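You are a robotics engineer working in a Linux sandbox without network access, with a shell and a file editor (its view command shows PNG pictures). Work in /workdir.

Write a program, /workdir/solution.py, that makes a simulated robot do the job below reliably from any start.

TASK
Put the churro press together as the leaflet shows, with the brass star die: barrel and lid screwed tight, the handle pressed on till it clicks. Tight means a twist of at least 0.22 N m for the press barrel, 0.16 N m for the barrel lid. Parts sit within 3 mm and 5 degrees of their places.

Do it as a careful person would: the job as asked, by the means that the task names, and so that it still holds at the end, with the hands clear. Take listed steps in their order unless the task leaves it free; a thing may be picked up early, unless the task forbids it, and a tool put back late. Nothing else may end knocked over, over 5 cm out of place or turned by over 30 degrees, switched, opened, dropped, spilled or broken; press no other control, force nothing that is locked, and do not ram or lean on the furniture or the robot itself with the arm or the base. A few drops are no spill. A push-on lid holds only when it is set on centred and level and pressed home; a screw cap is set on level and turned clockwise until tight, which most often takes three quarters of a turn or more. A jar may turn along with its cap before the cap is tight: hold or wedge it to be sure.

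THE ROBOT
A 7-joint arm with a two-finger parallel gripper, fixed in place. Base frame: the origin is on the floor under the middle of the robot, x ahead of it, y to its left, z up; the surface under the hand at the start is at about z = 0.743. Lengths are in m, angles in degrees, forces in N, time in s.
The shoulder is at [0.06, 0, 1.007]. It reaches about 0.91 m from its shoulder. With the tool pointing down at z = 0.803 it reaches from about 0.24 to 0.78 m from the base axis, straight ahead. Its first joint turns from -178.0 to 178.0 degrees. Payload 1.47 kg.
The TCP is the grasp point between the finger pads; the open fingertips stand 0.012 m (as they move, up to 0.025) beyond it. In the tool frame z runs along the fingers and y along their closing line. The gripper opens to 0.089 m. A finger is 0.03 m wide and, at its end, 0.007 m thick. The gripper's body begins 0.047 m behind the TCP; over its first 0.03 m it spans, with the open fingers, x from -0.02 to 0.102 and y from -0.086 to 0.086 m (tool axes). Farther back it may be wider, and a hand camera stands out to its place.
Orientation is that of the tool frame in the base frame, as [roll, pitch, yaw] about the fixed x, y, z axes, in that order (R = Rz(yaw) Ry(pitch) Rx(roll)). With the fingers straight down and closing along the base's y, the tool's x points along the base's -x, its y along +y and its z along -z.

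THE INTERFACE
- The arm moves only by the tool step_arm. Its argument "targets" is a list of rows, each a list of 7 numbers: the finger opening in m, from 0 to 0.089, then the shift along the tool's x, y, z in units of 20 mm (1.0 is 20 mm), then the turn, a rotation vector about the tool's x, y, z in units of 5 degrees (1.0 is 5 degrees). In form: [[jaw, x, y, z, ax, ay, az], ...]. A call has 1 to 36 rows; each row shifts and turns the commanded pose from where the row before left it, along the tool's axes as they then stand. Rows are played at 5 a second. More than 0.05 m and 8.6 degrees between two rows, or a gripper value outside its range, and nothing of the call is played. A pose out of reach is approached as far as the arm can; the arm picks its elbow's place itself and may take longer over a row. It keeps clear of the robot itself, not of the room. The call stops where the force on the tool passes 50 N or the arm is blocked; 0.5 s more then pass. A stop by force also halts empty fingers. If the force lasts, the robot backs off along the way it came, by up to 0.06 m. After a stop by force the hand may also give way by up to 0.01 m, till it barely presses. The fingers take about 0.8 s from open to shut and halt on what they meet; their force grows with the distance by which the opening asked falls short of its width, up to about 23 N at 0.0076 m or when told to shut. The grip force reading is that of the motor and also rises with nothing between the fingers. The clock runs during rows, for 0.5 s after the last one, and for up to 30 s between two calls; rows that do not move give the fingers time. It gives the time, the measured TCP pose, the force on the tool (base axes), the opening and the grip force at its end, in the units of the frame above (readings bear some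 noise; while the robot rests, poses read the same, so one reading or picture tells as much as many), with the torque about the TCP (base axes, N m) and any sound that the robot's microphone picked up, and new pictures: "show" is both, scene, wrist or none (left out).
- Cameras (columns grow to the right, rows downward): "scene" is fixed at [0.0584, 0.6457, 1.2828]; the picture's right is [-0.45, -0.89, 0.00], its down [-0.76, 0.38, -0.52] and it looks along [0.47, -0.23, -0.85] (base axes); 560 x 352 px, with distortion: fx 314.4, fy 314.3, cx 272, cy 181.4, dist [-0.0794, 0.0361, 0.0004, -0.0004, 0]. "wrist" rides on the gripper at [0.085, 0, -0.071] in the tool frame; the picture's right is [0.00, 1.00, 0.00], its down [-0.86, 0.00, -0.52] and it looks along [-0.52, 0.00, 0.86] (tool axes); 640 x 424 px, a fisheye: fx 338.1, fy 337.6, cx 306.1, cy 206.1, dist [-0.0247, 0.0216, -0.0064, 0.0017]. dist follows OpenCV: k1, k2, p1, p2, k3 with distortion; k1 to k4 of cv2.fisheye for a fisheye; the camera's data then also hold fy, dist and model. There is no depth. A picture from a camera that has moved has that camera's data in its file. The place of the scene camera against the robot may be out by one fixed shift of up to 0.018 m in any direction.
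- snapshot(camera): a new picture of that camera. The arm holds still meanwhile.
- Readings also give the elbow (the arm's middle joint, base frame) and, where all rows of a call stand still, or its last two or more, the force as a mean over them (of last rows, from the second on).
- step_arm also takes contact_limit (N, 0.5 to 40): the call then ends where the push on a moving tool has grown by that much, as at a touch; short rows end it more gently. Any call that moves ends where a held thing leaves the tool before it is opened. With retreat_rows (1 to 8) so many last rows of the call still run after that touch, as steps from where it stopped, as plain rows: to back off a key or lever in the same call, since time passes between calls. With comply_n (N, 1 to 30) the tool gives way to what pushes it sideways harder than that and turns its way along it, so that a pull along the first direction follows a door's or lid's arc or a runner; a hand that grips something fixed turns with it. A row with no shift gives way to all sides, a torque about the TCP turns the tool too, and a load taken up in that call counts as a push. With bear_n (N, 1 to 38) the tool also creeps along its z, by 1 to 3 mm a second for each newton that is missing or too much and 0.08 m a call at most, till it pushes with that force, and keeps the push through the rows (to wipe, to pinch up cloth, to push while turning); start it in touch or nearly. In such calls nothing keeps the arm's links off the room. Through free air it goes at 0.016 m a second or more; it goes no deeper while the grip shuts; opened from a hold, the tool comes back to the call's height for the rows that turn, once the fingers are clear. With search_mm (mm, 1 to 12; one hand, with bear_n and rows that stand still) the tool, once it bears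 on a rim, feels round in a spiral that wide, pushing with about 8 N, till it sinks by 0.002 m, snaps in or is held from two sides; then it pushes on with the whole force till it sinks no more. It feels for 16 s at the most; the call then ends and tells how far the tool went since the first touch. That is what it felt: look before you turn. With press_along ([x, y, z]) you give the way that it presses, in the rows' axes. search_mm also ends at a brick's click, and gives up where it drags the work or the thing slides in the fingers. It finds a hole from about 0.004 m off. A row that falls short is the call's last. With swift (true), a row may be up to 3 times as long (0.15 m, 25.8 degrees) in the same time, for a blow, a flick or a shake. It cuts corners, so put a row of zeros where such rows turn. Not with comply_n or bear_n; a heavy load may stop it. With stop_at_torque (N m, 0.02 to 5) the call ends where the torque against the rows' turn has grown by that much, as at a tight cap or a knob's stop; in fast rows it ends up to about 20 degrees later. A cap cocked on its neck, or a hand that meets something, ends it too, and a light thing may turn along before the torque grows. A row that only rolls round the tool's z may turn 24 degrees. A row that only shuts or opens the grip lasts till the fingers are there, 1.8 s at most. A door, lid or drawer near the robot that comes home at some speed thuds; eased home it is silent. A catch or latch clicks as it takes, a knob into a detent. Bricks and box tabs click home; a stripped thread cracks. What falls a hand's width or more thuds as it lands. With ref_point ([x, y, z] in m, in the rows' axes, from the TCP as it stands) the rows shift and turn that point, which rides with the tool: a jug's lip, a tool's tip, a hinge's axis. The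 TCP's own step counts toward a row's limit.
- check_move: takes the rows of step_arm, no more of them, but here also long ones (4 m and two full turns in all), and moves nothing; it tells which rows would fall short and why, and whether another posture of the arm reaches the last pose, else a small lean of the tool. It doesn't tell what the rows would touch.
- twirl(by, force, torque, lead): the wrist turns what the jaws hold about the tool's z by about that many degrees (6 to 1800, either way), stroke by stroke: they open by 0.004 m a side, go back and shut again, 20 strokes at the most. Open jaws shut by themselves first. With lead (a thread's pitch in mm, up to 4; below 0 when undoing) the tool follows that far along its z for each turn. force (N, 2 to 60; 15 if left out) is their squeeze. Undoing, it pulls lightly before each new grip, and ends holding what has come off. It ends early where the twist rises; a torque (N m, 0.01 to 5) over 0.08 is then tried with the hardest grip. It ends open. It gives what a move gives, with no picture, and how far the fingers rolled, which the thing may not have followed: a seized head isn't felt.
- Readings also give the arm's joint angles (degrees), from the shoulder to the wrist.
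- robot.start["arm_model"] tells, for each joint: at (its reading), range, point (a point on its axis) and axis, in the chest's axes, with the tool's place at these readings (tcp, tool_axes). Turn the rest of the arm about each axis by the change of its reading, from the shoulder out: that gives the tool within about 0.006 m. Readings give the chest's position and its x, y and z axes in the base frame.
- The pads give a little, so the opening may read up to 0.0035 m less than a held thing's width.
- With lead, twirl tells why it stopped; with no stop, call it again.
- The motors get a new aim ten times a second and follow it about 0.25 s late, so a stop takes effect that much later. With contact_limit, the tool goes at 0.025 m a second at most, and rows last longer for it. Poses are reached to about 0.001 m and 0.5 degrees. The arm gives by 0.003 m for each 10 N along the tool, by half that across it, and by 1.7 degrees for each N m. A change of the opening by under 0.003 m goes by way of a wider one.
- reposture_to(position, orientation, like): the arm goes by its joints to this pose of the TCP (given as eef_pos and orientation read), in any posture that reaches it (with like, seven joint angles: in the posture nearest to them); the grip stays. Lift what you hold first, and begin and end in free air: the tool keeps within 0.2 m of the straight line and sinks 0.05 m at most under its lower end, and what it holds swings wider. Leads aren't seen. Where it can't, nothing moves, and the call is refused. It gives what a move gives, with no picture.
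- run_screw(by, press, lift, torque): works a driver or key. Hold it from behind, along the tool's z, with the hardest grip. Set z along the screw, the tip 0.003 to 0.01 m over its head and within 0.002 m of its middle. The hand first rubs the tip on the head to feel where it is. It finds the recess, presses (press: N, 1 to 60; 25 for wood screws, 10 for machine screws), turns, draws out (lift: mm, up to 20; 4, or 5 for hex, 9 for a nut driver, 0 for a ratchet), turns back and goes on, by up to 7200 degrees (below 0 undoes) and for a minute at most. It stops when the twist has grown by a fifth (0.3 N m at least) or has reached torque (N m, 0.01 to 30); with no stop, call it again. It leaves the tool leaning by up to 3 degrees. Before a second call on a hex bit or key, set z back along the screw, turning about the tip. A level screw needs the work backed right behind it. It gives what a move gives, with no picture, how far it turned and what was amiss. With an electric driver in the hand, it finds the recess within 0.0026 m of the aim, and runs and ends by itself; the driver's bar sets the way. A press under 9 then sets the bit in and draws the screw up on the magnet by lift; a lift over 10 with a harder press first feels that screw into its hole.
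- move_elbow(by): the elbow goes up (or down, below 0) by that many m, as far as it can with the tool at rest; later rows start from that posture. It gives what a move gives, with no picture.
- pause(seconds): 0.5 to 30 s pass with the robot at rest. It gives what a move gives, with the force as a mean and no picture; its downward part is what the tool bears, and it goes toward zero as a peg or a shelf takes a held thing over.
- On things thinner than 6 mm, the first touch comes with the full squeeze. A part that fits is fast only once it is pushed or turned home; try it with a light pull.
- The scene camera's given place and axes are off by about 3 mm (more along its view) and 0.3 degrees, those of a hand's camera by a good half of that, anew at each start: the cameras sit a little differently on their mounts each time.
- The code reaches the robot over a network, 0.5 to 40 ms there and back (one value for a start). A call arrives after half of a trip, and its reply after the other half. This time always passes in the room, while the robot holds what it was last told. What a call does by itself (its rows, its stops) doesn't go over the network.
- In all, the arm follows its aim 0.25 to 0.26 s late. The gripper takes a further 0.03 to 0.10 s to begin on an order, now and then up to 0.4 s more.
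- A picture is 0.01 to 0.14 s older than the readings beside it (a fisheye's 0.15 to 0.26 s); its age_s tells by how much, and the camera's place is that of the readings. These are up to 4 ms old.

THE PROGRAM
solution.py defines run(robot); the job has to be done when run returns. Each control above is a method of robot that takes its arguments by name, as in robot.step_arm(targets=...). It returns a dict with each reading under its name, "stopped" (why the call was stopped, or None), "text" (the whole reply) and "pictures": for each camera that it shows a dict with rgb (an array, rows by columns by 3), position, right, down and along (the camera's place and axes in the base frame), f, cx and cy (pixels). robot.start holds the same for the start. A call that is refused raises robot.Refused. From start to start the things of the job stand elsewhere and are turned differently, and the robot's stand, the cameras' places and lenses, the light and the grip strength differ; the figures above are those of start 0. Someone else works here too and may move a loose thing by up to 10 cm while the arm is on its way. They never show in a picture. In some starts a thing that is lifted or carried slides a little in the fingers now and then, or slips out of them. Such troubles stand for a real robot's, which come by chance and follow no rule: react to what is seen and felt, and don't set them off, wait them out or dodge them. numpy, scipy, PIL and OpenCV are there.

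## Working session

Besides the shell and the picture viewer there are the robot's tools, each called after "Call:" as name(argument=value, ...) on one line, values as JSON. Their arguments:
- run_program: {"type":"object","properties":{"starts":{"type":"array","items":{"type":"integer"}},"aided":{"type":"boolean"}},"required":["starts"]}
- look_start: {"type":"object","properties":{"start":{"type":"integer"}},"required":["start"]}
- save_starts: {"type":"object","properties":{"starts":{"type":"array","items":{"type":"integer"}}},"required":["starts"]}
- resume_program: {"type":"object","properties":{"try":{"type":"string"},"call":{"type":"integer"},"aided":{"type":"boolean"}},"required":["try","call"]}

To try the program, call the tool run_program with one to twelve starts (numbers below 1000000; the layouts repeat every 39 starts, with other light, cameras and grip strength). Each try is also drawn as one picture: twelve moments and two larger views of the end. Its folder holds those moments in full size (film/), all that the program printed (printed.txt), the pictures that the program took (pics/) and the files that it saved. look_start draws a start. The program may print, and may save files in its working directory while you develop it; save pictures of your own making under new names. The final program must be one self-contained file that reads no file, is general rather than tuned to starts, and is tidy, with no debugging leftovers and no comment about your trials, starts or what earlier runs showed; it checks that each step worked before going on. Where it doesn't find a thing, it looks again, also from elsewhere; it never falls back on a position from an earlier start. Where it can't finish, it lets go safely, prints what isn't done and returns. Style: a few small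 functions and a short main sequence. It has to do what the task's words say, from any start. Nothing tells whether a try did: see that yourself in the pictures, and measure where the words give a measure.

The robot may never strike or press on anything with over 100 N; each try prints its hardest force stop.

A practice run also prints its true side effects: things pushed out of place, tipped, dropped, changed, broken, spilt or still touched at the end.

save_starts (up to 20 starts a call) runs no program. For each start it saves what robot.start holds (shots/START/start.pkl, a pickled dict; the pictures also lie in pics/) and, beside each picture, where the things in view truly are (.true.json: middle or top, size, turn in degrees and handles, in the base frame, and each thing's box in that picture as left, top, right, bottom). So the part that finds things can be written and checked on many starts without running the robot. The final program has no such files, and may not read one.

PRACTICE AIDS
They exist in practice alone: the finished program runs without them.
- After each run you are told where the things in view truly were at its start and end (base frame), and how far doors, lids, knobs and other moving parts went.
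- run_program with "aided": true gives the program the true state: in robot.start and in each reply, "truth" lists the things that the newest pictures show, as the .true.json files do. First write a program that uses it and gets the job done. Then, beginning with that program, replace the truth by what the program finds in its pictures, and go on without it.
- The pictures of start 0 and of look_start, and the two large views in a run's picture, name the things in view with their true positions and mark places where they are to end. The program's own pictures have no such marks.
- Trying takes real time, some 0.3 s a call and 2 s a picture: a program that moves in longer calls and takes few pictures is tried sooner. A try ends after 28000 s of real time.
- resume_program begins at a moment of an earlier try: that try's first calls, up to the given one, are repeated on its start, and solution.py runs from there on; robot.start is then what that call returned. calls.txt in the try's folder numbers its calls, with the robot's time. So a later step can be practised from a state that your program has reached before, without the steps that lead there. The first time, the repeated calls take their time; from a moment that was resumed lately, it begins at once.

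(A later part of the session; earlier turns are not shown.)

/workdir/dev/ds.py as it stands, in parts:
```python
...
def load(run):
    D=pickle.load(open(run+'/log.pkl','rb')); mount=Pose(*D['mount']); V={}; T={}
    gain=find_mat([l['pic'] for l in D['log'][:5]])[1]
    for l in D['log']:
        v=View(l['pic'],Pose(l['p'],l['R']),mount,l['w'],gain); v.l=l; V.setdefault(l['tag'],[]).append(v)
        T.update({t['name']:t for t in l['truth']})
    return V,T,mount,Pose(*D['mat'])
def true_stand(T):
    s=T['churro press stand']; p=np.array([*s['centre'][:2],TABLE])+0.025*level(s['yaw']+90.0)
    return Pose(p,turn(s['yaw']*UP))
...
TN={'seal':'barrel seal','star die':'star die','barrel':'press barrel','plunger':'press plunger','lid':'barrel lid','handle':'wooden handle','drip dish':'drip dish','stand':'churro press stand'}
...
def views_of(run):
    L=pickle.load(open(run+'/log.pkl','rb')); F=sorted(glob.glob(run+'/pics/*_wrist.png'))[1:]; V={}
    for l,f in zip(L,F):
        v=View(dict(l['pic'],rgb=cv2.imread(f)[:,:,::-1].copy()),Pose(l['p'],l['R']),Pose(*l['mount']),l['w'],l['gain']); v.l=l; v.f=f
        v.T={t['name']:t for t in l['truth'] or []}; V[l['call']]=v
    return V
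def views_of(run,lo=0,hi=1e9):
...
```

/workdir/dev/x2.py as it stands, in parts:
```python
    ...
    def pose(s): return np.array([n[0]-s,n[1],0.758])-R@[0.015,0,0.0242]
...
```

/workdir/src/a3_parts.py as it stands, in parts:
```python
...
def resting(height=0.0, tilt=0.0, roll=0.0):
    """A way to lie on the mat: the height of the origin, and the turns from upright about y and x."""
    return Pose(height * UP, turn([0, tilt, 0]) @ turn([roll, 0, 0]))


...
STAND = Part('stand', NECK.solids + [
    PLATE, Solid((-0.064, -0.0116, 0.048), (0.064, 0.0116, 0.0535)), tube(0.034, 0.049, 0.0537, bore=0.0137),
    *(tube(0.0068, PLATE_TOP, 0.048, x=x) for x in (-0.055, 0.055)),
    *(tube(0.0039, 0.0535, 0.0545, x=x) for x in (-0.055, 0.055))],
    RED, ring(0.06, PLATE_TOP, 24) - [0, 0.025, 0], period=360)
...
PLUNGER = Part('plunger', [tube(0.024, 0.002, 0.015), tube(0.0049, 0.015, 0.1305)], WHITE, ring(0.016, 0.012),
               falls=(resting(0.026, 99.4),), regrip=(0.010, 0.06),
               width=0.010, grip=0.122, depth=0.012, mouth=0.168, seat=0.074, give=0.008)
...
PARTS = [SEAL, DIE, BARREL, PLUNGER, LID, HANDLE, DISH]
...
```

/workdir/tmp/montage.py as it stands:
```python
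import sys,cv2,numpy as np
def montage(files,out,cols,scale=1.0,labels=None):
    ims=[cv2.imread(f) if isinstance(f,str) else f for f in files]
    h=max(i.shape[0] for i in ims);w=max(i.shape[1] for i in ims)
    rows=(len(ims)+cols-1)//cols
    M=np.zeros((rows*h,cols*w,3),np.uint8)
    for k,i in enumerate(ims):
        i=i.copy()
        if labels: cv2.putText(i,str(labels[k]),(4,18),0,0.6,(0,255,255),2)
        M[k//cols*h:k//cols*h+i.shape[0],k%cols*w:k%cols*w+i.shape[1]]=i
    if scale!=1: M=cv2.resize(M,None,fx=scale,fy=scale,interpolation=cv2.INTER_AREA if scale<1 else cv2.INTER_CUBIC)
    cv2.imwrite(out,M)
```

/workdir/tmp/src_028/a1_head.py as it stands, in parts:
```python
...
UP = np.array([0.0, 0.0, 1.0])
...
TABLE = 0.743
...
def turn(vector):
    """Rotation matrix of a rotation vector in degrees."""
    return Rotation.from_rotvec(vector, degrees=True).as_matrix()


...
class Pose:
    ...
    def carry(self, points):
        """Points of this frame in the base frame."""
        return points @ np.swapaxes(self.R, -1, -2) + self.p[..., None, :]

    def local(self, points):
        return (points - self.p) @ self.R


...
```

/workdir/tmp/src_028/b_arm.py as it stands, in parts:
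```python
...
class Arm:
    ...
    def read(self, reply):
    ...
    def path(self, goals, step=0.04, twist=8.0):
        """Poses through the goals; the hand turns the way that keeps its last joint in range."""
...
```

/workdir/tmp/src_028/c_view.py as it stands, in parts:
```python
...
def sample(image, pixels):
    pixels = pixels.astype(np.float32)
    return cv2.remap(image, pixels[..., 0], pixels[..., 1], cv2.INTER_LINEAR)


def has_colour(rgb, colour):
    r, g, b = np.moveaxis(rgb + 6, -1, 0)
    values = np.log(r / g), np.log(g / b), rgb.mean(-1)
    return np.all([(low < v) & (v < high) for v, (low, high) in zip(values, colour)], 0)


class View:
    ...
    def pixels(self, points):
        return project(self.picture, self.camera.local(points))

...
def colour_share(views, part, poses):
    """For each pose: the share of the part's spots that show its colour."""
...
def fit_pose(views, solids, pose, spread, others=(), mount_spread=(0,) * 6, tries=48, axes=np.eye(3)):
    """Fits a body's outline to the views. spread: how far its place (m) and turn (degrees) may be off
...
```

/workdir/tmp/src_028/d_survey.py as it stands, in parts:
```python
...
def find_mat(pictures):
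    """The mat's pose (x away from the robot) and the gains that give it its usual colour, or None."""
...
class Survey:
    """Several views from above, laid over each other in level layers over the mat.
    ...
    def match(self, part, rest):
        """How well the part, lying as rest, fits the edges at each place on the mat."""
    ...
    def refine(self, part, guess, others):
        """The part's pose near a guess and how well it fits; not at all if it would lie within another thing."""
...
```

Call:
run_program(starts=[66,40,41,44,45,46,47,51,52,112,115,74], aided=true)

```text
start 66: the program ran to its end; ended at 1108 s after 760 calls; force stops 0; side effects: none; picture: runs/029_start66/film.png
truly, at the start (base frame, m): churro press stand middle [0.312, 0.504, 0.776], turned -44.0 degrees; barrel seal middle [0.339, 0.339, 0.753], turned -45.0 degrees; star die middle [0.193, 0.619, 0.759], turned 67.0 degrees; press plunger middle [0.114, 0.667, 0.809], turned -11.0 degrees; drip dish middle [0.22, 0.345, 0.751], turned -9.0 degrees; press barrel middle [0.311, 0.694, 0.798], turned 145.0 degrees; barrel lid middle [0.443, 0.39, 0.754], turned -64.0 degrees; wooden handle middle [0.39, 0.287, 0.753], turned 67.0 degrees; round die middle [0.162, 0.53, 0.763], turned -45.0 degrees
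truly, at the end (base frame, m): churro press stand middle [0.384, 0.519, 0.776], turned -46.0 degrees; barrel seal middle [0.402, 0.536, 0.799], turned -46.0 degrees; drip dish middle [0.403, 0.537, 0.763], turned 49.0 degrees; press barrel middle [0.402, 0.536, 0.856], turned 132.0 degrees; barrel lid middle [0.402, 0.536, 0.915], turned -61.0 degrees; wooden handle middle [0.402, 0.536, 0.948], turned -46.0 degrees; churro press leaflet middle [0.508, 0.715, 0.873], turned -44.0 degrees; round die middle [0.162, 0.53, 0.763], turned -45.0 degrees
truly, parts that move: brown carton right wall turns from 90 (shut) to 0 (open) degrees: 2 at the start, 2 to 2 on the way, 2 at the end; brown carton right top flap turns from 90 (shut) to 0 (open) degrees: -0 at the start, -0 to -0 on the way, -0 at the end
Taking stock again: the stand is not where it was
Taking stock again: let go
The churro press is put together.

start 40: the program ran to its end; ended at 1711 s after 1113 calls; force stops 0; side effects: none; picture: runs/029_start40/film.png
truly, at the start (base frame, m): churro press stand middle [0.389, 0.378, 0.776], turned 148.0 degrees; barrel seal middle [0.484, 0.259, 0.753], turned -45.0 degrees; star die middle [0.303, 0.598, 0.759], turned 177.0 degrees; press plunger middle [0.5, 0.585, 0.809], turned -20.0 degrees; drip dish middle [0.537, 0.198, 0.751], turned -50.0 degrees; press barrel middle [0.329, 0.696, 0.797], turned 116.0 degrees; barrel lid middle [0.554, 0.44, 0.754], turned -99.0 degrees; wooden handle middle [0.439, 0.197, 0.753], turned 151.0 degrees
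truly, at the end (base frame, m): churro press stand middle [0.389, 0.376, 0.776], turned 147.0 degrees; barrel seal middle [0.376, 0.356, 0.799], turned -44.0 degrees; press barrel middle [0.376, 0.355, 0.856], turned 108.0 degrees; barrel lid middle [0.376, 0.355, 0.915], turned -91.0 degrees; wooden handle middle [0.376, 0.355, 0.948], turned 147.0 degrees; round die middle [0.303, 0.459, 0.763], turned -45.0 degrees
truly, parts that move: brown carton right wall turns from 90 (shut) to 0 (open) degrees: 2 at the start, 2 to 2 on the way, 2 at the end; brown carton right top flap turns from 90 (shut) to 0 (open) degrees: -0 at the start, -0 to -0 on the way, -0 at the end; brown carton back wall turns from 90 (shut) to 0 (open) degrees: 178 at the start, 178 to 178 on the way, 178 at the end; brown carton right bottom flap turns from 90 (shut) to 0 (open) degrees: -0 at the start, -0 to -0 on the way, -0 at the end
Taking stock again: let go
Taking stock again: the handle has to be stood up first
Taking stock again: a move fell short: stopped in row 9: the held thing left the tool; the commanded pose is now the measured one
Taking stock again: the handle has to be stood up first
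Taking stock again: a move fell short: stopped in row 19: the held thing left the tool; the commanded pose is now the measured one
Taking stock again: the handle has to be stood up first
Taking stock again: a move fell short: None
Taking stock again: a move fell short: None
The churro press is put together.

start 41: the program ran to its end; ended at 1276 s after 825 calls; force stops 0; side effects: none; picture: runs/029_start41/film.png
truly, at the start (base frame, m): churro press stand middle [0.536, 0.048, 0.776], turned -87.0 degrees; barrel seal middle [0.375, -0.083, 0.753], turned -94.0 degrees; star die middle [0.601, 0.278, 0.759], turned 150.0 degrees; press plunger middle [0.548, 0.195, 0.809], turned -12.0 degrees; drip dish middle [0.341, -0.197, 0.751], turned -112.0 degrees; press barrel middle [0.599, -0.105, 0.798], turned 7.0 degrees; barrel lid middle [0.337, 0.002, 0.754], turned 96.0 degrees; wooden handle middle [0.499, -0.149, 0.753], turned -113.0 degrees; short divider middle [0.569, -0.461, 0.77], turned 0.0 degrees; short divider middle [0.569, -0.497, 0.77], turned 0.0 degrees; short divider middle [0.569, -0.533, 0.77], turned 0.0 degrees
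truly, at the end (base frame, m): churro press stand middle [0.536, 0.048, 0.776], turned -88.0 degrees; barrel seal middle [0.56, 0.049, 0.799], turned -94.0 degrees; drip dish middle [0.562, 0.049, 0.763], turned -121.0 degrees; press barrel middle [0.561, 0.049, 0.856], turned -2.0 degrees; barrel lid middle [0.561, 0.049, 0.915], turned 102.0 degrees; wooden handle middle [0.561, 0.049, 0.948], turned 93.0 degrees; churro press leaflet middle [0.806, 0.043, 0.873], turned -91.0 degrees; round die middle [0.389, 0.16, 0.763], turned -90.0 degrees
truly, parts that move: brown carton right top flap turns from 90 (shut) to 0 (open) degrees: -0 at the start, -0 to -0 on the way, -0 at the end
Taking stock again: let go
Taking stock again: the handle has to be stood up first
Taking stock again: the press is not where it was
The churro press is put together.

start 44: the program ran to its end; ended at 1297 s after 848 calls; force stops 0; side effects: none; picture: runs/029_start44/film.png
truly, at the start (base frame, m): churro press stand middle [0.366, 0.494, 0.776], turned -56.0 degrees; barrel seal middle [0.419, 0.268, 0.745], turned -22.0 degrees; star die middle [0.234, 0.276, 0.759], turned -168.0 degrees; press plunger middle [0.165, 0.704, 0.806], turned -70.0 degrees; drip dish middle [0.549, 0.325, 0.751], turned -51.0 degrees; press barrel middle [0.165, 0.347, 0.798], turned -57.0 degrees; barrel lid middle [0.347, 0.161, 0.754], turned -130.0 degrees; wooden handle middle [0.506, 0.427, 0.753], turned -36.0 degrees; round die middle [0.162, 0.459, 0.763], turned -45.0 degrees; descaler tub middle [0.068, 0.673, 0.76], turned -39.0 degrees; scourer pack middle [-0.011, 0.59, 0.757], turned 48.0 degrees; test strip pack middle [0.006, 0.735, 0.752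], turned 46.0 degrees; tablet pack middle [-0.078, 0.65, 0.758], turned 43.0 degrees; rinse aid bottle middle [0.081, 0.802, 0.773], turned -41.0 degrees; churro press leaflet middle [0.552, 0.653, 0.873], turned -47.0 degrees
truly, at the end (base frame, m): churro press stand middle [0.366, 0.494, 0.776], turned -57.0 degrees; barrel seal middle [0.388, 0.508, 0.799], turned -25.0 degrees; press barrel middle [0.387, 0.508, 0.856], turned -72.0 degrees; barrel lid middle [0.387, 0.508, 0.915], turned -128.0 degrees; wooden handle middle [0.386, 0.508, 0.948], turned -57.0 degrees; churro press leaflet middle [0.552, 0.653, 0.873], turned -47.0 degrees; round die middle [0.162, 0.459, 0.763], turned -45.0 degrees
truly, parts that move: brown carton right top flap turns from 90 (shut) to 0 (open) degrees: -0 at the start, -0 to -0 on the way, -0 at the end; brown carton right wall turns from 90 (shut) to 0 (open) degrees: 2 at the start, 2 to 2 on the way, 2 at the end
Taking stock again: let go
Taking stock again: the handle has to be stood up first
Taking stock again: the press is not where it was
The churro press is put together.

start 45: the program ran to its end; ended at 2125 s after 1391 calls; force stops 0; side effects: ch handle on the floor; picture: runs/029_start45/film.png
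truly, at the start (base frame, m): churro press stand middle [0.529, 0.492, 0.776], turned -32.0 degrees; barrel seal middle [0.522, 0.299, 0.753], turned -51.0 degrees; star die middle [0.212, 0.602, 0.757], turned -171.0 degrees; press plunger middle [0.341, 0.676, 0.809], turned -160.0 degrees; drip dish middle [0.427, 0.336, 0.751], turned -28.0 degrees; press barrel middle [0.355, 0.408, 0.798], turned -125.0 degrees; barrel lid middle [0.576, 0.218, 0.754], turned -68.0 degrees; wooden handle middle [0.397, 0.565, 0.753], turned 56.0 degrees; round die middle [0.339, 0.494, 0.763], turned -45.0 degrees
truly, at the end (base frame, m): churro press stand middle [0.478, 0.49, 0.776], turned -32.0 degrees; barrel seal middle [0.492, 0.51, 0.799], turned -49.0 degrees; press plunger middle [0.492, 0.51, 0.883], turned -158.0 degrees; drip dish middle [0.427, 0.336, 0.751], turned -28.0 degrees; press barrel middle [0.492, 0.511, 0.856], turned -135.0 degrees; barrel lid middle [0.492, 0.511, 0.915], turned -67.0 degrees; wooden handle middle [0.277, -0.039, 0.032], turned 155.0 degrees; round die middle [0.339, 0.494, 0.763], turned -45.0 degrees; churro press leaflet middle [0.675, 0.724, 0.873], turned -54.0 degrees
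truly, parts that move: brown carton right bottom flap turns from 90 (shut) to 0 (open) degrees: -0 at the start, -0 to -0 on the way, -0 at the end; brown carton right wall turns from 90 (shut) to 0 (open) degrees: 2 at the start, 2 to 2 on the way, 2 at the end; brown carton back bottom flap turns from 90 (shut) to 0 (open) degrees: 0 at the start, 0 to 0 on the way, 0 at the end; brown carton right top flap turns from 90 (shut) to 0 (open) degrees: -0 at the start, -0 to -0 on the way, -0 at the end
Taking stock again: the stand is not where it was
Taking stock again: the star die could not be picked up
Taking stock again: the star die would not go in
Taking stock again: let go
Taking stock again: the handle is not where it was let go
Taking stock again: the handle is not where it was let go
Taking stock again: the handle is not where it was let go
Taking stock again: the handle is not where it was let go
Taking stock again: the handle is not where it was let go
Taking stock again: the handle is not where it was let go
Taking stock again: the handle is not where it was let go
Taking stock again: the handle is not where it was let go
Taking stock again: the handle is not where it was
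Taking stock again: the handle is not where it was let go
Taking stock again: the handle is not where it was let go
Taking stock again: the handle is not where it was let go
Taking stock again: the handle is not where it was let go
Taking stock again: the handle is not where it was let go
Taking stock again: the handle is not where it was let go
Taking stock again: the handle is not where it was let go
Taking stock again: the handle is not where it was let go
Taking stock again: the handle is not where it was let go
Taking stock again: the handle is not where it was let go
Taking stock again: the handle is not where it was let go
Not done, still to be fitted: handle, drip dish.

start 46: the program ran to its end; ended at 1056 s after 733 calls; force stops 0; side effects: none; picture: runs/029_start46/film.png
truly, at the start (base frame, m): churro press stand middle [0.521, -0.228, 0.776], turned 120.0 degrees; barrel seal middle [0.297, -0.231, 0.753], turned -132.0 degrees; star die middle [0.482, 0.053, 0.759], turned -8.0 degrees; press plunger middle [0.611, -0.027, 0.809], turned 30.0 degrees; drip dish middle [0.371, -0.336, 0.751], turned 49.0 degrees; press barrel middle [0.418, -0.019, 0.798], turned -21.0 degrees; barrel lid middle [0.424, -0.461, 0.754], turned -65.0 degrees; wooden handle middle [0.292, -0.415, 0.753], turned 98.0 degrees; round die middle [0.494, -0.056, 0.763], turned -135.0 degrees; scourer pack middle [0.625, 0.117, 0.757], turned -42.0 degrees; descaler tub middle [0.709, 0.038, 0.76], turned -129.0 degrees; tablet pack middle [0.685, 0.184, 0.758], turned -47.0 degrees; test strip pack middle [0.77, 0.1, 0.752], turned -44.0 degrees; rinse aid bottle middle [0.837, 0.025, 0.773], turned -131.0 degrees
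truly, at the end (base frame, m): churro press stand middle [0.521, -0.228, 0.776], turned 119.0 degrees; barrel seal middle [0.499, -0.24, 0.799], turned -129.0 degrees; drip dish middle [0.499, -0.24, 0.763], turned 55.0 degrees; press barrel middle [0.499, -0.24, 0.856], turned -28.0 degrees; barrel lid middle [0.499, -0.24, 0.915], turned -57.0 degrees; wooden handle middle [0.499, -0.24, 0.948], turned -61.0 degrees; round die middle [0.494, -0.056, 0.763], turned -135.0 degrees; churro press leaflet middle [0.75, -0.358, 0.873], turned -134.0 degrees
truly, parts that move: brown carton right bottom flap turns from 90 (shut) to 0 (open) degrees: -0 at the start, -0 to -0 on the way, -0 at the end; brown carton back bottom flap turns from 90 (shut) to 0 (open) degrees: 0 at the start, 0 to 0 on the way, 0 at the end; brown carton right wall turns from 90 (shut) to 0 (open) degrees: 2 at the start, 2 to 2 on the way, 2 at the end
Taking stock again: a move fell short: stopped in row 8: the held thing left the tool; the commanded pose is now the measured one
Taking stock again: let go
The churro press is put together.

start 47: the program ran to its end; ended at 1320 s after 886 calls; force stops 0; side effects: none; picture: runs/029_start47/film.png
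truly, at the start (base frame, m): churro press stand middle [0.417, 0.485, 0.776], turned -38.0 degrees; barrel seal middle [0.412, 0.308, 0.749], turned -38.0 degrees; star die middle [0.303, 0.413, 0.759], turned 178.0 degrees; press plunger middle [0.297, 0.302, 0.809], turned -129.0 degrees; drip dish middle [0.485, 0.358, 0.751], turned -136.0 degrees; press barrel middle [0.219, 0.622, 0.798], turned -128.0 degrees; barrel lid middle [0.594, 0.333, 0.754], turned 174.0 degrees; wooden handle middle [0.164, 0.422, 0.753], turned -27.0 degrees
truly, at the end (base frame, m): churro press stand middle [0.418, 0.499, 0.776], turned -48.0 degrees; barrel seal middle [0.437, 0.516, 0.799], turned -54.0 degrees; drip dish middle [0.438, 0.516, 0.763], turned -151.0 degrees; press barrel middle [0.437, 0.515, 0.856], turned -155.0 degrees; barrel lid middle [0.437, 0.515, 0.915], turned 160.0 degrees; wooden handle middle [0.437, 0.516, 0.948], turned 133.0 degrees; churro press leaflet middle [0.633, 0.649, 0.873], turned -39.0 degrees; round die middle [0.233, 0.459, 0.763], turned -45.0 degrees
truly, parts that move: brown carton right top flap turns from 90 (shut) to 0 (open) degrees: -0 at the start, -0 to -0 on the way, -0 at the end; brown carton right wall turns from 90 (shut) to 0 (open) degrees: 2 at the start, 2 to 2 on the way, 2 at the end
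Taking stock again: let go
Taking stock again: a move fell short: stopped in row 10: the held thing left the tool; the commanded pose is now the measured one
Taking stock again: the handle has to be stood up first
The churro press is put together.

start 51: the program ran to its end; ended at 1126 s after 811 calls; force stops 0; side effects: none; picture: runs/029_start51/film.png
truly, at the start (base frame, m): churro press stand middle [0.389, 0.5, 0.776], turned -32.0 degrees; barrel seal middle [0.46, 0.297, 0.745], turned -44.0 degrees; star die middle [0.186, 0.397, 0.759], turned -37.0 degrees; press plunger middle [0.293, 0.39, 0.809], turned 152.0 degrees; drip dish middle [0.565, 0.347, 0.751], turned -133.0 degrees; press barrel middle [0.27, 0.662, 0.798], turned -11.0 degrees; barrel lid middle [0.486, 0.394, 0.754], turned -156.0 degrees; wooden handle middle [0.496, 0.183, 0.753], turned 172.0 degrees; round die middle [0.233, 0.459, 0.763], turned -45.0 degrees; scourer pack middle [0.059, 0.59, 0.757], turned 48.0 degrees; descaler tub middle [0.139, 0.673, 0.76], turned -39.0 degrees
truly, at the end (base frame, m): churro press stand middle [0.403, 0.504, 0.776], turned -23.0 degrees; barrel seal middle [0.413, 0.526, 0.799], turned -35.0 degrees; drip dish middle [0.414, 0.527, 0.763], turned -124.0 degrees; press barrel middle [0.413, 0.526, 0.856], turned -12.0 degrees; barrel lid middle [0.413, 0.526, 0.915], turned -142.0 degrees; wooden handle middle [0.413, 0.526, 0.948], turned -23.0 degrees; churro press leaflet middle [0.591, 0.658, 0.873], turned -37.0 degrees; round die middle [0.233, 0.459, 0.763], turned -45.0 degrees; descaler tub middle [0.139, 0.673, 0.76], turned -39.0 degrees
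truly, parts that move: brown carton right wall turns from 90 (shut) to 0 (open) degrees: 2 at the start, 2 to 2 on the way, 2 at the end; brown carton right top flap turns from 90 (shut) to 0 (open) degrees: -0 at the start, -0 to -0 on the way, -0 at the end
Taking stock again: a move fell short: stopped in row 27: the arm was blocked (hand on something outside); the commanded pose is now the measured one
The churro press is put together.

start 52: the program ran to its end; ended at 1288 s after 890 calls; force stops 0; side effects: none; picture: runs/029_start52/film.png
truly, at the start (base frame, m): churro press stand middle [0.405, 0.593, 0.776], turned -45.0 degrees; barrel seal middle [0.386, 0.368, 0.753], turned -49.0 degrees; star die middle [0.207, 0.816, 0.756], turned 52.0 degrees; press plunger middle [0.081, 0.576, 0.809], turned -85.0 degrees; drip dish middle [0.449, 0.321, 0.751], turned -43.0 degrees; press barrel middle [0.265, 0.684, 0.798], turned -11.0 degrees; barrel lid middle [0.296, 0.521, 0.754], turned 101.0 degrees; wooden handle middle [0.5, 0.514, 0.753], turned 82.0 degrees; round die middle [0.197, 0.565, 0.763], turned -45.0 degrees
truly, at the end (base frame, m): churro press stand middle [0.398, 0.557, 0.776], turned -63.0 degrees; barrel seal middle [0.421, 0.569, 0.799], turned -47.0 degrees; drip dish middle [0.42, 0.569, 0.763], turned 166.0 degrees; press barrel middle [0.42, 0.568, 0.856], turned -19.0 degrees; barrel lid middle [0.42, 0.568, 0.915], turned 77.0 degrees; wooden handle middle [0.421, 0.568, 0.948], turned 117.0 degrees; churro press leaflet middle [0.549, 0.797, 0.873], turned -40.0 degrees; round die middle [0.197, 0.565, 0.763], turned -45.0 degrees
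truly, parts that move: brown carton right top flap turns from 90 (shut) to 0 (open) degrees: -0 at the start, -0 to -0 on the way, -0 at the end; brown carton right wall turns from 90 (shut) to 0 (open) degrees: 2 at the start, 2 to 2 on the way, 2 at the end; brown carton back bottom flap turns from 90 (shut) to 0 (open) degrees: 0 at the start, 0 to 0 on the way, 0 at the end; brown carton right bottom flap turns from 90 (shut) to 0 (open) degrees: -0 at the start, -0 to -0 on the way, -0 at the end
Taking stock again: let go
Taking stock again: the handle has to be stood up first
The churro press is put together.

start 112: the program ran to its end; ended at 1248 s after 930 calls; force stops 0; side effects: none; picture: runs/029_start112/film.png
truly, at the start (base frame, m): churro press stand middle [0.442, 0.551, 0.776], turned 147.0 degrees; barrel seal middle [0.48, 0.267, 0.753], turned -45.0 degrees; star die middle [0.376, 0.245, 0.758], turned -100.0 degrees; press plunger middle [0.291, 0.321, 0.808], turned 109.0 degrees; drip dish middle [0.526, 0.376, 0.751], turned 30.0 degrees; press barrel middle [0.381, 0.406, 0.798], turned 170.0 degrees; barrel lid middle [0.688, 0.354, 0.754], turned -39.0 degrees; wooden handle middle [0.59, 0.259, 0.753], turned 124.0 degrees; round die middle [0.303, 0.459, 0.763], turned -45.0 degrees; scourer pack middle [0.13, 0.59, 0.757], turned 48.0 degrees; descaler tub middle [0.209, 0.673, 0.76], turned -39.0 degrees; tablet pack middle [0.063, 0.65, 0.758], turned 43.0 degrees
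truly, at the end (base frame, m): churro press stand middle [0.426, 0.521, 0.776], turned 166.0 degrees; barrel seal middle [0.421, 0.496, 0.799], turned -38.0 degrees; press barrel middle [0.42, 0.497, 0.856], turned 158.0 degrees; barrel lid middle [0.42, 0.497, 0.915], turned -35.0 degrees; wooden handle middle [0.42, 0.497, 0.948], turned 166.0 degrees; round die middle [0.303, 0.459, 0.763], turned -45.0 degrees; churro press leaflet middle [0.635, 0.667, 0.873], turned -42.0 degrees; descaler tub middle [0.209, 0.673, 0.76], turned -39.0 degrees; scourer pack middle [0.13, 0.59, 0.757], turned 48.0 degrees
truly, parts that move: brown carton right top flap turns from 90 (shut) to 0 (open) degrees: -0 at the start, -0 to -0 on the way, -0 at the end
Taking stock again: the star die did not come up with the hand
Taking stock again: a move fell short: stopped in row 7: the held thing left the tool; the commanded pose is now the measured one
The churro press is put together.

start 115: the program ran to its end; ended at 906 s after 659 calls; force stops 0; side effects: none; picture: runs/029_start115/film.png
truly, at the start (base frame, m): churro press stand middle [0.409, 0.459, 0.776], turned -45.0 degrees; barrel seal middle [0.362, 0.27, 0.749], turned -45.0 degrees; star die middle [0.131, 0.458, 0.759], turned 33.0 degrees; press plunger middle [0.308, 0.685, 0.809], turned -148.0 degrees; drip dish middle [0.254, 0.366, 0.751], turned -137.0 degrees; press barrel middle [0.517, 0.323, 0.798], turned 177.0 degrees; barrel lid middle [0.303, 0.556, 0.754], turned -61.0 degrees; wooden handle middle [0.454, 0.141, 0.753], turned -96.0 degrees; round die middle [0.233, 0.459, 0.763], turned -45.0 degrees
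truly, at the end (base frame, m): churro press stand middle [0.409, 0.459, 0.776], turned -45.0 degrees; barrel seal middle [0.426, 0.476, 0.799], turned -45.0 degrees; press plunger middle [0.308, 0.685, 0.809], turned -148.0 degrees; drip dish middle [0.254, 0.366, 0.751], turned -137.0 degrees; press barrel middle [0.427, 0.476, 0.856], turned 167.0 degrees; barrel lid middle [0.303, 0.556, 0.754], turned -61.0 degrees; wooden handle middle [0.454, 0.141, 0.753], turned -96.0 degrees; churro press leaflet middle [0.619, 0.64, 0.873], turned -36.0 degrees
truly, parts that move: brown carton right bottom flap turns from 90 (shut) to 0 (open) degrees: -0 at the start, -0 to -0 on the way, -0 at the end; brown carton back bottom flap turns from 90 (shut) to 0 (open) degrees: 0 at the start, 0 to 0 on the way, 0 at the end; brown carton right wall turns from 90 (shut) to 0 (open) degrees: 2 at the start, 2 to 2 on the way, 2 at the end; brown carton back wall turns from 90 (shut) to 0 (open) degrees: 178 at the start, 178 to 178 on the way, 178 at the end
Taking stock again: the plunger is not in sight
Taking stock again: the plunger is not in sight
Taking stock again: the plunger is not in sight
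Taking stock again: the plunger is not in sight
Taking stock again: the plunger is not in sight
Taking stock again: the plunger is not in sight
Taking stock again: the plunger is not in sight
Taking stock again: the plunger is not in sight
Taking stock again: the plunger is not in sight
Taking stock again: the plunger is not in sight
Taking stock again: the plunger is not in sight
Taking stock again: the plunger is not in sight
Taking stock again: the plunger is not in sight
Taking stock again: the plunger is not in sight
Taking stock again: the plunger is not in sight
Taking stock again: the plunger is not in sight
Taking stock again: the plunger is not in sight
Taking stock again: the plunger is not in sight
Taking stock again: the plunger is not in sight
Taking stock again: the plunger is not in sight
Taking stock again: the plunger is not in sight
Taking stock again: the plunger is not in sight
Taking stock again: the plunger is not in sight
Taking stock again: the plunger is not in sight
Not done, still to be fitted: plunger, lid, handle, drip dish.

start 74: the program ran to its end; ended at 952 s after 673 calls; force stops 0; side effects: none; picture: runs/029_start74/film.png
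truly, at the start (base frame, m): churro press stand middle [0.4, 0.538, 0.776], turned -43.0 degrees; barrel seal middle [0.451, 0.31, 0.75], turned -33.0 degrees; star die middle [0.365, 0.393, 0.759], turned 152.0 degrees; press plunger middle [0.215, 0.673, 0.809], turned -2.0 degrees; drip dish middle [0.286, 0.445, 0.751], turned 19.0 degrees; press barrel middle [0.307, 0.298, 0.797], turned -100.0 degrees; barrel lid middle [0.347, 0.724, 0.754], turned -85.0 degrees; wooden handle middle [0.507, 0.411, 0.753], turned 112.0 degrees; round die middle [0.233, 0.53, 0.763], turned -45.0 degrees; scourer pack middle [0.059, 0.66, 0.757], turned 48.0 degrees
truly, at the end (base frame, m): churro press stand middle [0.4, 0.539, 0.776], turned -43.0 degrees; barrel seal middle [0.417, 0.557, 0.799], turned -8.0 degrees; drip dish middle [0.418, 0.558, 0.763], turned -11.0 degrees; press barrel middle [0.417, 0.557, 0.856], turned -108.0 degrees; barrel lid middle [0.417, 0.557, 0.915], turned -88.0 degrees; wooden handle middle [0.418, 0.556, 0.948], turned 137.0 degrees; round die middle [0.233, 0.53, 0.763], turned -45.0 degrees; churro press leaflet middle [0.614, 0.726, 0.873], turned -48.0 degrees
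truly, parts that move: brown carton right wall turns from 90 (shut) to 0 (open) degrees: 2 at the start, 2 to 2 on the way, 2 at the end; brown carton right top flap turns from 90 (shut) to 0 (open) degrees: -0 at the start, -0 to -0 on the way, -0 at the end
Taking stock again: the seal is not where it was
The churro press is put together.
```

```bash
cd /workdir; grep -n 'plunger\|TROUBLE' runs/029_start115/notes.txt | cut -c1-170 | head -30; echo; grep -n -B14 -A22 'blocked' runs/029_start51/notes.txt | cut -c1-200 | head -70
```

```text
6:16 16s found plunger 0.01478 [0.3637 0.1694 0.7431 t4.1 y45.0] err(57.5 -511.3 -0.1) T t0 y-148.0
52:288 373s TROUBLE the plunger is not in sight
54:306 394s found plunger 0.0284 [0.7280 0.4664 0.7423 t2.0 y45.0] err(420.1 -220.9 -0.8) T t0 y-148.0
58:306 394s TROUBLE the plunger is not in sight
60:322 413s found plunger 0.02021 [0.0785 0.5987 0.7432 t4.7 y45.1] err(-224.1 -86.8 0.0) T t0 y-148.0
64:322 413s TROUBLE the plunger is not in sight
66:338 434s found plunger 0.01828 [0.0597 0.6139 0.7424 t1.9 y45.0] err(-249.8 -69.5 -0.6) T t0 y-148.0
70:338 434s TROUBLE the plunger is not in sight
72:354 468s found plunger 0.02601 [0.0642 0.6134 0.7435 t2.5 y45.0] err(-246.5 -70.6 0.4) T t0 y-148.0
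76:354 468s TROUBLE the plunger is not in sight
78:370 487s found plunger 0.01897 [0.3612 0.1731 0.7431 t1.7 y45.0] err(54.7 -510.7 0.1) T t0 y-148.0
82:370 487s TROUBLE the plunger is not in sight
84:386 508s found plunger 0.01471 [0.0586 0.6147 0.7422 t2.0 y45.0] err(-249.2 -68.0 -0.8) T t0 y-148.0
88:386 508s TROUBLE the plunger is not in sight
90:402 540s found plunger 0.02503 [0.2243 0.4610 0.7434 t1.7 y45.0] err(-83.0 -225.8 0.4) T t0 y-148.0
94:402 540s TROUBLE the plunger is not in sight
96:418 560s found plunger 0.03649 [0.2084 0.3300 0.7431 t0.8 y45.0] err(-99.4 -355.9 0.1) T t0 y-148.0
100:418 560s TROUBLE the plunger is not in sight
102:434 597s found plunger 0.01952 [0.0645 0.6112 0.7432 t1.7 y45.0] err(-244.0 -71.9 0.1) T t0 y-148.0
106:434 597s TROUBLE the plunger is not in sight
108:450 618s found plunger 0.02481 [0.0602 0.6153 0.7427 t4.3 y45.1] err(-252.6 -70.6 -0.5) T t0 y-148.0
112:450 618s TROUBLE the plunger is not in sight
114:466 639s found plunger 0.02061 [0.0632 0.6130 0.7432 t1.2 y45.0] err(-244.2 -73.2 0.2) T t0 y-148.0
118:466 639s TROUBLE the plunger is not in sight
120:482 660s found plunger 0.02629 [0.0629 0.6132 0.7436 t2.7 y45.0] err(-243.5 -69.1 0.5) T t0 y-148.0
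124:482 660s TROUBLE the plunger is not in sight
126:498 680s found plunger 0.0144 [0.0644 0.6125 0.7436 t5.0 y45.0] err(-240.4 -77.3 0.4) T t0 y-148.0
130:498 680s TROUBLE the plunger is not in sight
132:514 712s found plunger 0.06581 [0.6089 0.5528 0.7429 t1.0 y45.0] err(302.0 -132.0 -0.1) T t0 y-148.0
136:514 712s TROUBLE the plunger is not in sight

79-515 632s press 0.5074 [0.4025 0.5204 0.7429 t0.0 y-33.2] err(-0.2 -0.6) y-33.0
80-515 632s inspect lid 0.6748 [0.4026 0.5206 0.9081 t0.0 y46.7] err(0.6 -0.4 -1.4) T t0 y-154.0
81-528 653s reached (-0.0 0.0 0.1)
82-529 655s gripped 0.058 0.0581 [54.0, 32.0, 3.0, 78.0, -2.0, 70.0, -79.0]
83-530 703s twirled lid the twist at the wrist rose to the torque asked for [54.0, 32.0, 3.0, 78.0, -2.0, 70.0, 47.0] 0.9347 0.0721
84-542 713s twist 0.24 0.22 0.3@0.28/-152
85-555 724s truth barrel lid [0.402, 0.521, 0.921] -> [0.402, 0.52, 0.915] tilt 0
86-560 729s press 0.5308 [0.4025 0.5205 0.7429 t0.0 y-33.8] err(0.5 -0.3) y-34.0
87-560 729s inspect lid 0.7305 [0.4024 0.5205 0.9021 t0.0 y-33.2] err(0.4 0.5 -1.4) T t0 y-152.0
88-570 745s located handle 0.644 [0.4960 0.1835 0.7422 t0.0 y171.4] err(0.0 0.5 -0.3) T t0 y172.0
89-570 745s plan handle 0 0
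90-576 751s located handle 0.6551 [0.4959 0.1835 0.7425 t0.0 y171.4] err(-0.1 0.5 -0.0) T t0 y172.0
91-593 767s reached (-0.4 -0.1 -0.3)
92-594 768s gripped 0.022 0.0218 [35.0, 20.0, -12.0, 128.0, 8.0, 32.0, 26.0]
93:597 776s STOP row 27: the arm was blocked (hand on something outside) [0.375, 0.313, 0.845]
94:597 776s TROUBLE a move fell short: row 27: the arm was blocked (hand on something outside)
95-597 776s rest handle 1.108 [0.3367 0.3294 0.7430 t0.0 y-150.0] err(-159.3 146.4 0.5) T t0 y172.0
96-609 799s truth churro press stand [0.388, 0.5, 0.776] -> [0.403, 0.504, 0.776] tilt 0
97-609 799s truth barrel seal [0.402, 0.52, 0.799] -> [0.413, 0.526, 0.799] tilt 0
98-609 799s truth star die [0.402, 0.521, 0.801] -> [0.414, 0.527, 0.801] tilt 0
99-609 799s truth press plunger [0.403, 0.52, 0.883] -> [0.413, 0.526, 0.883] tilt 0
100-609 799s truth press barrel [0.402, 0.52, 0.856] -> [0.413, 0.526, 0.856] tilt 0
101-609 799s truth barrel lid [0.402, 0.52, 0.915] -> [0.413, 0.526, 0.915] tilt 0
102-609 799s truth wooden handle [0.496, 0.183, 0.753] -> [0.337, 0.33, 0.753] tilt 0
103-621 810s stand 0.3063 [0.4130 0.5264 0.7430 t0.0 y-23.3] err(0.2 -0.6) y-23.0
104-621 810s refound handle 0.5459 [0.3363 0.3297 0.7430 t1.5 y-30.0] err(-0.5 -0.6 0.5) T t0 y-30.0
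105-621 810s refound drip dish 0.5777 [0.5649 0.3475 0.7404 t2.5 y45.0] err(0.2 0.4 -2.1) T t0 y-133.0
106-632 830s located handle 0.6108 [0.3368 0.3300 0.7426 t0.0 y-29.7] err(-0.2 -0.0 0.1) T t0 y-30.0
107-632 830s plan handle 0.1 0
108-638 836s located handle 0.6007 [0.3369 0.3299 0.7427 t0.0 y-29.6] err(-0.1 -0.1 0.2) T t0 y-30.0
109-651 849s reached (0.1 0.1 -0.0)
110-652 850s gripped 0.022 0.022 [9.0, 18.0, 40.0, 136.0, -23.0, 32.0, -84.0]
111-658 859s held handle 0.5573 [0.4117 0.5264 0.9802 t1.4 y-23.6] err(-1.1 0.3 0.7) T t0 y-24.0 (1.1 -0.0 -1.2)
112-658 859s press 0.5204 [0.4127 0.5266 0.7430 t0.0 y-23.2] err(-0.0 -0.4) y-23.0
113-667 869s heard snap
114-667 869s lowered handle 0.0004467 (0.7 -0.5 0.3) row 7: contact
115-676 877s truth wooden handle [0.413, 0.526, 0.99] -> [0.413, 0.526, 0.948] tilt 0
116-681 884s press 0.4719 [0.4132 0.5265 0.7430 t0.0 y-23.3] err(0.4 -0.5) y-23.0
```

```bash
cd /workdir && cat > tmp/z12.py <<'E'
exec(open('/workdir/dev/ds.py').read())
V=list(views_of('029_start115',0,17).values())
cv2.imwrite('/workdir/tmp/a.png',np.vstack([np.hstack([v.picture['rgb'][:,:,::-1] for v in V[i:i+2]]) for i in (0,2)]))
print(V[0].l['gain'])
E
python tmp/z12.py
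```

```text
[0.9259 0.9074 0.8789]
```

View /workdir/tmp/a.png

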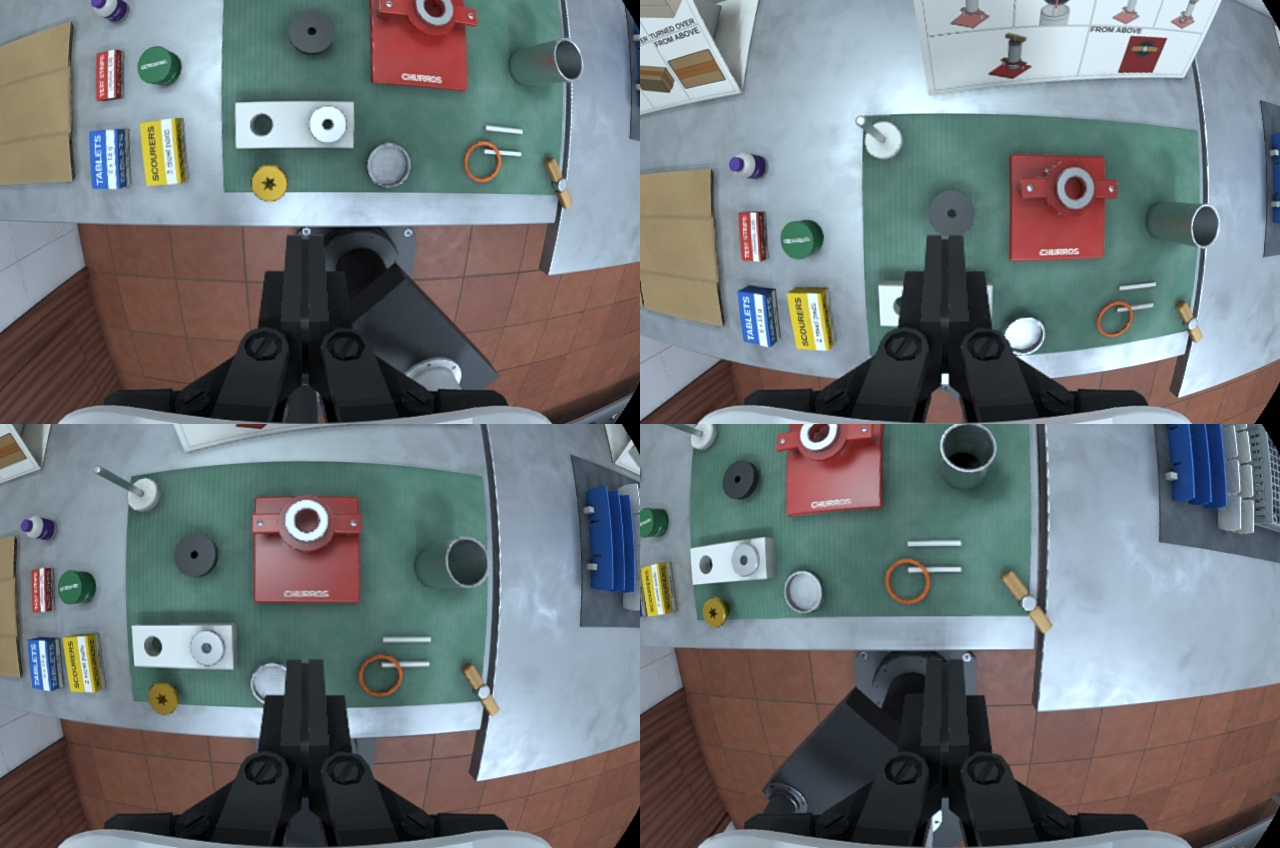

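```bash
cd /workdir && cat > tmp/z13.py <<'E'
exec(open('/workdir/dev/ds.py').read())
V=list(views_of('029_start115',0,17).values())
T=V[-1].T['press plunger']; pose=Pose(np.array([*T['centre'][:2],TABLE]),np.eye(3))
for v in V:
    u=v.pixels(pose.carry(PLUNGER.spots))[None]; f=sample(v.free,u)[0]>0.9
    if f.any():
        r,g,b=(sample(v.rgb,u)[0][f]+6).T; print(f.sum(),np.median(np.log(r/g)).round(3),np.median(np.log(g/b)).round(3),np.median(g))
S=Survey(V,find_mat([v.picture for v in V])[0])
print(colour_share(V,PLUNGER,pose), S.refine(PLUNGER,pose,[]), fit_pose(V,PLUNGER.solids,pose,(0.002, 0.002, 0.0015, 5, 5, 0))[1])
m=S.match(PLUNGER,resting()); l=S.mat.local(pose.p); i,j=int((l[1]+0.4)/0.002),int((l[0]+0.28)/0.002); print(m.max(),m[i-3:i+4,j-3:j+4].max())
E
python tmp/z13.py; ls runs | wc -l
```

```text
12 -0.07 -0.002 215.64954
12 -0.068 0.004 182.88203
9 -0.065 0.003 190.62386
12 -0.066 0.004 198.18304
[0.] (Pose(p=array([0.3078, 0.6847, 0.743 ]), R=array([[ 1.    , -0.    ,  0.002 ],
       [-0.    ,  1.    ,  0.0075],
       [-0.002 , -0.0075,  1.    ]])), np.float64(0.0)) 0.7388554443093596
0.68246526 0.68246526
116
```

```bash
cd /workdir && cat > tmp/c1.py <<'E'
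exec(open('/workdir/dev/ds.py').read())
out={}
for run in sorted(glob.glob('/workdir/runs/0[12]*')):
    n=int(run.split('start')[-1])
    if n in out or not os.path.exists(run+'/log.pkl'): continue
    try:
        L=pickle.load(open(run+'/log.pkl','rb'))
        if not isinstance(L,list) or 'gain' not in L[0] or not L[0]['truth']: continue
        V=list(views_of(run,0,L[4]['call']).values())
    except Exception as e: print(run,e); continue
    T=V[-1].T; row={}
    for part in PARTS+[STAND]:
        t=T.get(TN[part.name])
        if not t: continue
        if part is STAND: pose=true_stand(T)
        else:
            if t['tilt']>10: continue
            pose=Pose(np.array(t['centre'])-t['size'][2]/2*UP,turn(t['yaw']*UP))
        C=[]
        for v in V:
            u=v.pixels(pose.carry(part.spots))[None]; f=sample(v.free,u)[0]>0.9; C.append(sample(v.rgb,u)[0][f])
        C=np.vstack(C); r,g,b=(C+6).T
        if len(C)>4: row[part.name]=[np.median(np.log(r/g)),np.median(np.log(g/b)),np.median(C.mean(1)),has_colour(C,part.colour).mean()]
    row['gain']=list(V[0].l['gain'])+[0]
    out[n]=row
pickle.dump(out,open('/workdir/tmp/col.pkl','wb')); print(len(out))
for part in PARTS+[STAND]:
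    A=np.array([r[part.name] for r in out.values() if part.name in r])
    print(part.name,part.colour); print('   min',A.min(0).round(3),'med',np.median(A,0).round(3),'max',A.max(0).round(3),'sd',A.std(0).round(3))
A=np.array([[*r['plunger'][:2],*r['lid'][:2],*r['drip dish'][:2],np.log(r['gain'][0]/r['gain'][1]),np.log(r['gain'][1]/r['gain'][2])] for r in out.values() if 'plunger' in r and 'lid' in r and 'drip dish' in r])
print(np.corrcoef(A.T).round(2)); print(A.std(0)); print(A.mean(0))
E
python tmp/c1.py
```

```text
55
seal ((0.36, 1.1), (0.26, 1.1), (40, 220))
   min [ 0.186  0.233 74.806  0.278] med [ 0.482  0.396 94.848  0.806] max [  0.571   0.498 119.156   1.   ] sd [0.084 0.055 9.695 0.2  ]
star die ((0.0, 0.8), (0.5, 2.0), (25, 300))
   min [ 0.154  0.863 76.787  0.792] med [ 0.247  0.94  96.738  0.983] max [  0.295   1.015 158.15    1.   ] sd [ 0.028  0.032 15.701  0.058]
barrel ((-0.1, 0.1), (-0.09, 0.1), (25, 400))
   min [-0.089 -0.03  68.935  0.638] med [ -0.004   0.02  112.164   0.938] max [  0.065   0.073 150.663   1.   ] sd [ 0.025  0.02  17.533  0.098]
plunger ((-0.06, 0.11), (-0.02, 0.14), (85, 400))
   min [ -0.068   0.002 139.346   0.   ] med [  0.022   0.056 176.827   1.   ] max [  0.053   0.087 218.928   1.   ] sd [ 0.02   0.017 17.782  0.134]
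lid ((-0.1, 0.1), (-0.09, 0.1), (15, 100))
   min [-0.091 -0.048 43.069  0.867] med [ 0.006 -0.005 54.545  1.   ] max [ 0.04   0.034 73.246  1.   ] sd [0.022 0.018 6.387 0.018]
handle ((0.13, 0.38), (0.22, 0.54), (45, 220))
   min [ 0.152  0.297 96.475  0.741] med [  0.259   0.384 120.062   1.   ] max [  0.289   0.444 150.601   1.   ] sd [ 0.022  0.025 11.277  0.036]
drip dish ((-0.1, 0.1), (-0.09, 0.1), (78, 400))
   min [ -0.088  -0.041 102.507   0.679] med [ -0.001  -0.001 151.415   0.936] max [  0.029   0.045 283.616   1.   ] sd [ 0.02   0.019 35.878  0.065]
stand ((0.15, 1.4), (-0.1, 0.2), (25, 220))
   min [ 0.616  0.011 68.714  0.821] med [ 0.768  0.065 88.48   0.937] max [  0.881   0.106 109.792   0.972] sd [0.061 0.019 9.423 0.026]
[[ 1.    0.69  0.97  0.66  0.96  0.57  0.07  0.01]
 [ 0.69  1.    0.7   0.94  0.67  0.9   0.01  0.27]
 [ 0.97  0.7   1.    0.69  0.95  0.61 -0.1  -0.05]
 [ 0.66  0.94  0.69  1.    0.64  0.86 -0.09  0.1 ]
 [ 0.96  0.67  0.95  0.64  1.    0.59  0.1   0.04]
 [ 0.57  0.9   0.61  0.86  0.59  1.   -0.    0.37]
 [ 0.07  0.01 -0.1  -0.09  0.1  -0.    1.    0.58]
 [ 0.01  0.27 -0.05  0.1   0.04  0.37  0.58  1.  ]]
[0.0204 0.0172 0.0224 0.0181 0.02   0.0192 0.0266 0.0333]
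[ 0.019   0.0541  0.0022 -0.0034 -0.0026  0.0049  0.0028  0.0042]
```

```bash
cd /workdir && sed -e "s/    T=V\[-1\].T; row={}/    T=V[-1].T; row={}; g=find_mat([v.picture for v in V])[1]; V=[View(v.picture,v.hand,v.mount,v.l['w'],g) for v in V]; V[0].l={'gain':g}/" tmp/c1.py > tmp/c2.py && python tmp/c2.py
```

```text
55
seal ((0.36, 1.1), (0.26, 1.1), (40, 220))
   min [ 0.179  0.247 79.933  0.278] med [ 0.475  0.399 94.969  0.791] max [  0.574   0.485 111.707   1.   ] sd [0.082 0.05  8.262 0.203]
star die ((0.0, 0.8), (0.5, 2.0), (25, 300))
   min [ 0.195  0.869 81.892  0.788] med [ 0.247  0.936 96.694  0.982] max [  0.278   1.01  146.918   1.   ] sd [ 0.018  0.029 13.51   0.058]
barrel ((-0.1, 0.1), (-0.09, 0.1), (25, 400))
   min [-0.043  0.002 75.817  0.696] med [ -0.005   0.021 112.618   0.944] max [  0.042   0.037 152.057   1.   ] sd [ 0.016  0.009 16.159  0.079]
plunger ((-0.06, 0.11), (-0.02, 0.14), (85, 400))
   min [ -0.001   0.036 156.976   0.917] med [  0.015   0.054 181.418   1.   ] max [  0.04    0.069 200.028   1.   ] sd [ 0.008  0.007 11.868  0.015]
lid ((-0.1, 0.1), (-0.09, 0.1), (15, 100))
   min [-0.017 -0.017 47.847  1.   ] med [ 0.    -0.005 54.734  1.   ] max [ 0.012  0.013 78.628  1.   ] sd [0.007 0.006 5.578 0.   ]
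handle ((0.13, 0.38), (0.22, 0.54), (45, 220))
   min [  0.203   0.323 103.513   0.947] med [  0.248   0.385 120.538   1.   ] max [  0.291   0.421 144.154   1.   ] sd [0.015 0.021 9.461 0.013]
drip dish ((-0.1, 0.1), (-0.09, 0.1), (78, 400))
   min [ -0.032  -0.017 120.056   0.755] med [ -0.006   0.005 148.02    0.948] max [  0.017   0.037 280.534   1.   ] sd [ 0.01   0.011 34.027  0.055]
stand ((0.15, 1.4), (-0.1, 0.2), (25, 220))
   min [ 0.653  0.054 75.644  0.897] med [ 0.764  0.065 91.451  0.938] max [  0.883   0.081 100.981   0.972] sd [0.056 0.006 5.964 0.021]
[[ 1.   -0.1   0.67 -0.39  0.82 -0.08  0.73  0.33]
 [-0.1   1.   -0.43  0.51  0.03  0.61  0.32  0.66]
 [ 0.67 -0.43  1.   -0.43  0.59 -0.14  0.17 -0.  ]
 [-0.39  0.51 -0.43  1.   -0.2   0.42  0.01  0.17]
 [ 0.82  0.03  0.59 -0.2   1.    0.16  0.72  0.39]
 [-0.08  0.61 -0.14  0.42  0.16  1.    0.24  0.62]
 [ 0.73  0.32  0.17  0.01  0.72  0.24  1.    0.67]
 [ 0.33  0.66 -0.    0.17  0.39  0.62  0.67  1.  ]]
[0.0085 0.0069 0.0065 0.0065 0.0097 0.0107 0.0386 0.0376]
[ 0.0156  0.0538 -0.0009 -0.0037 -0.006   0.0046 -0.0006  0.0039]
```

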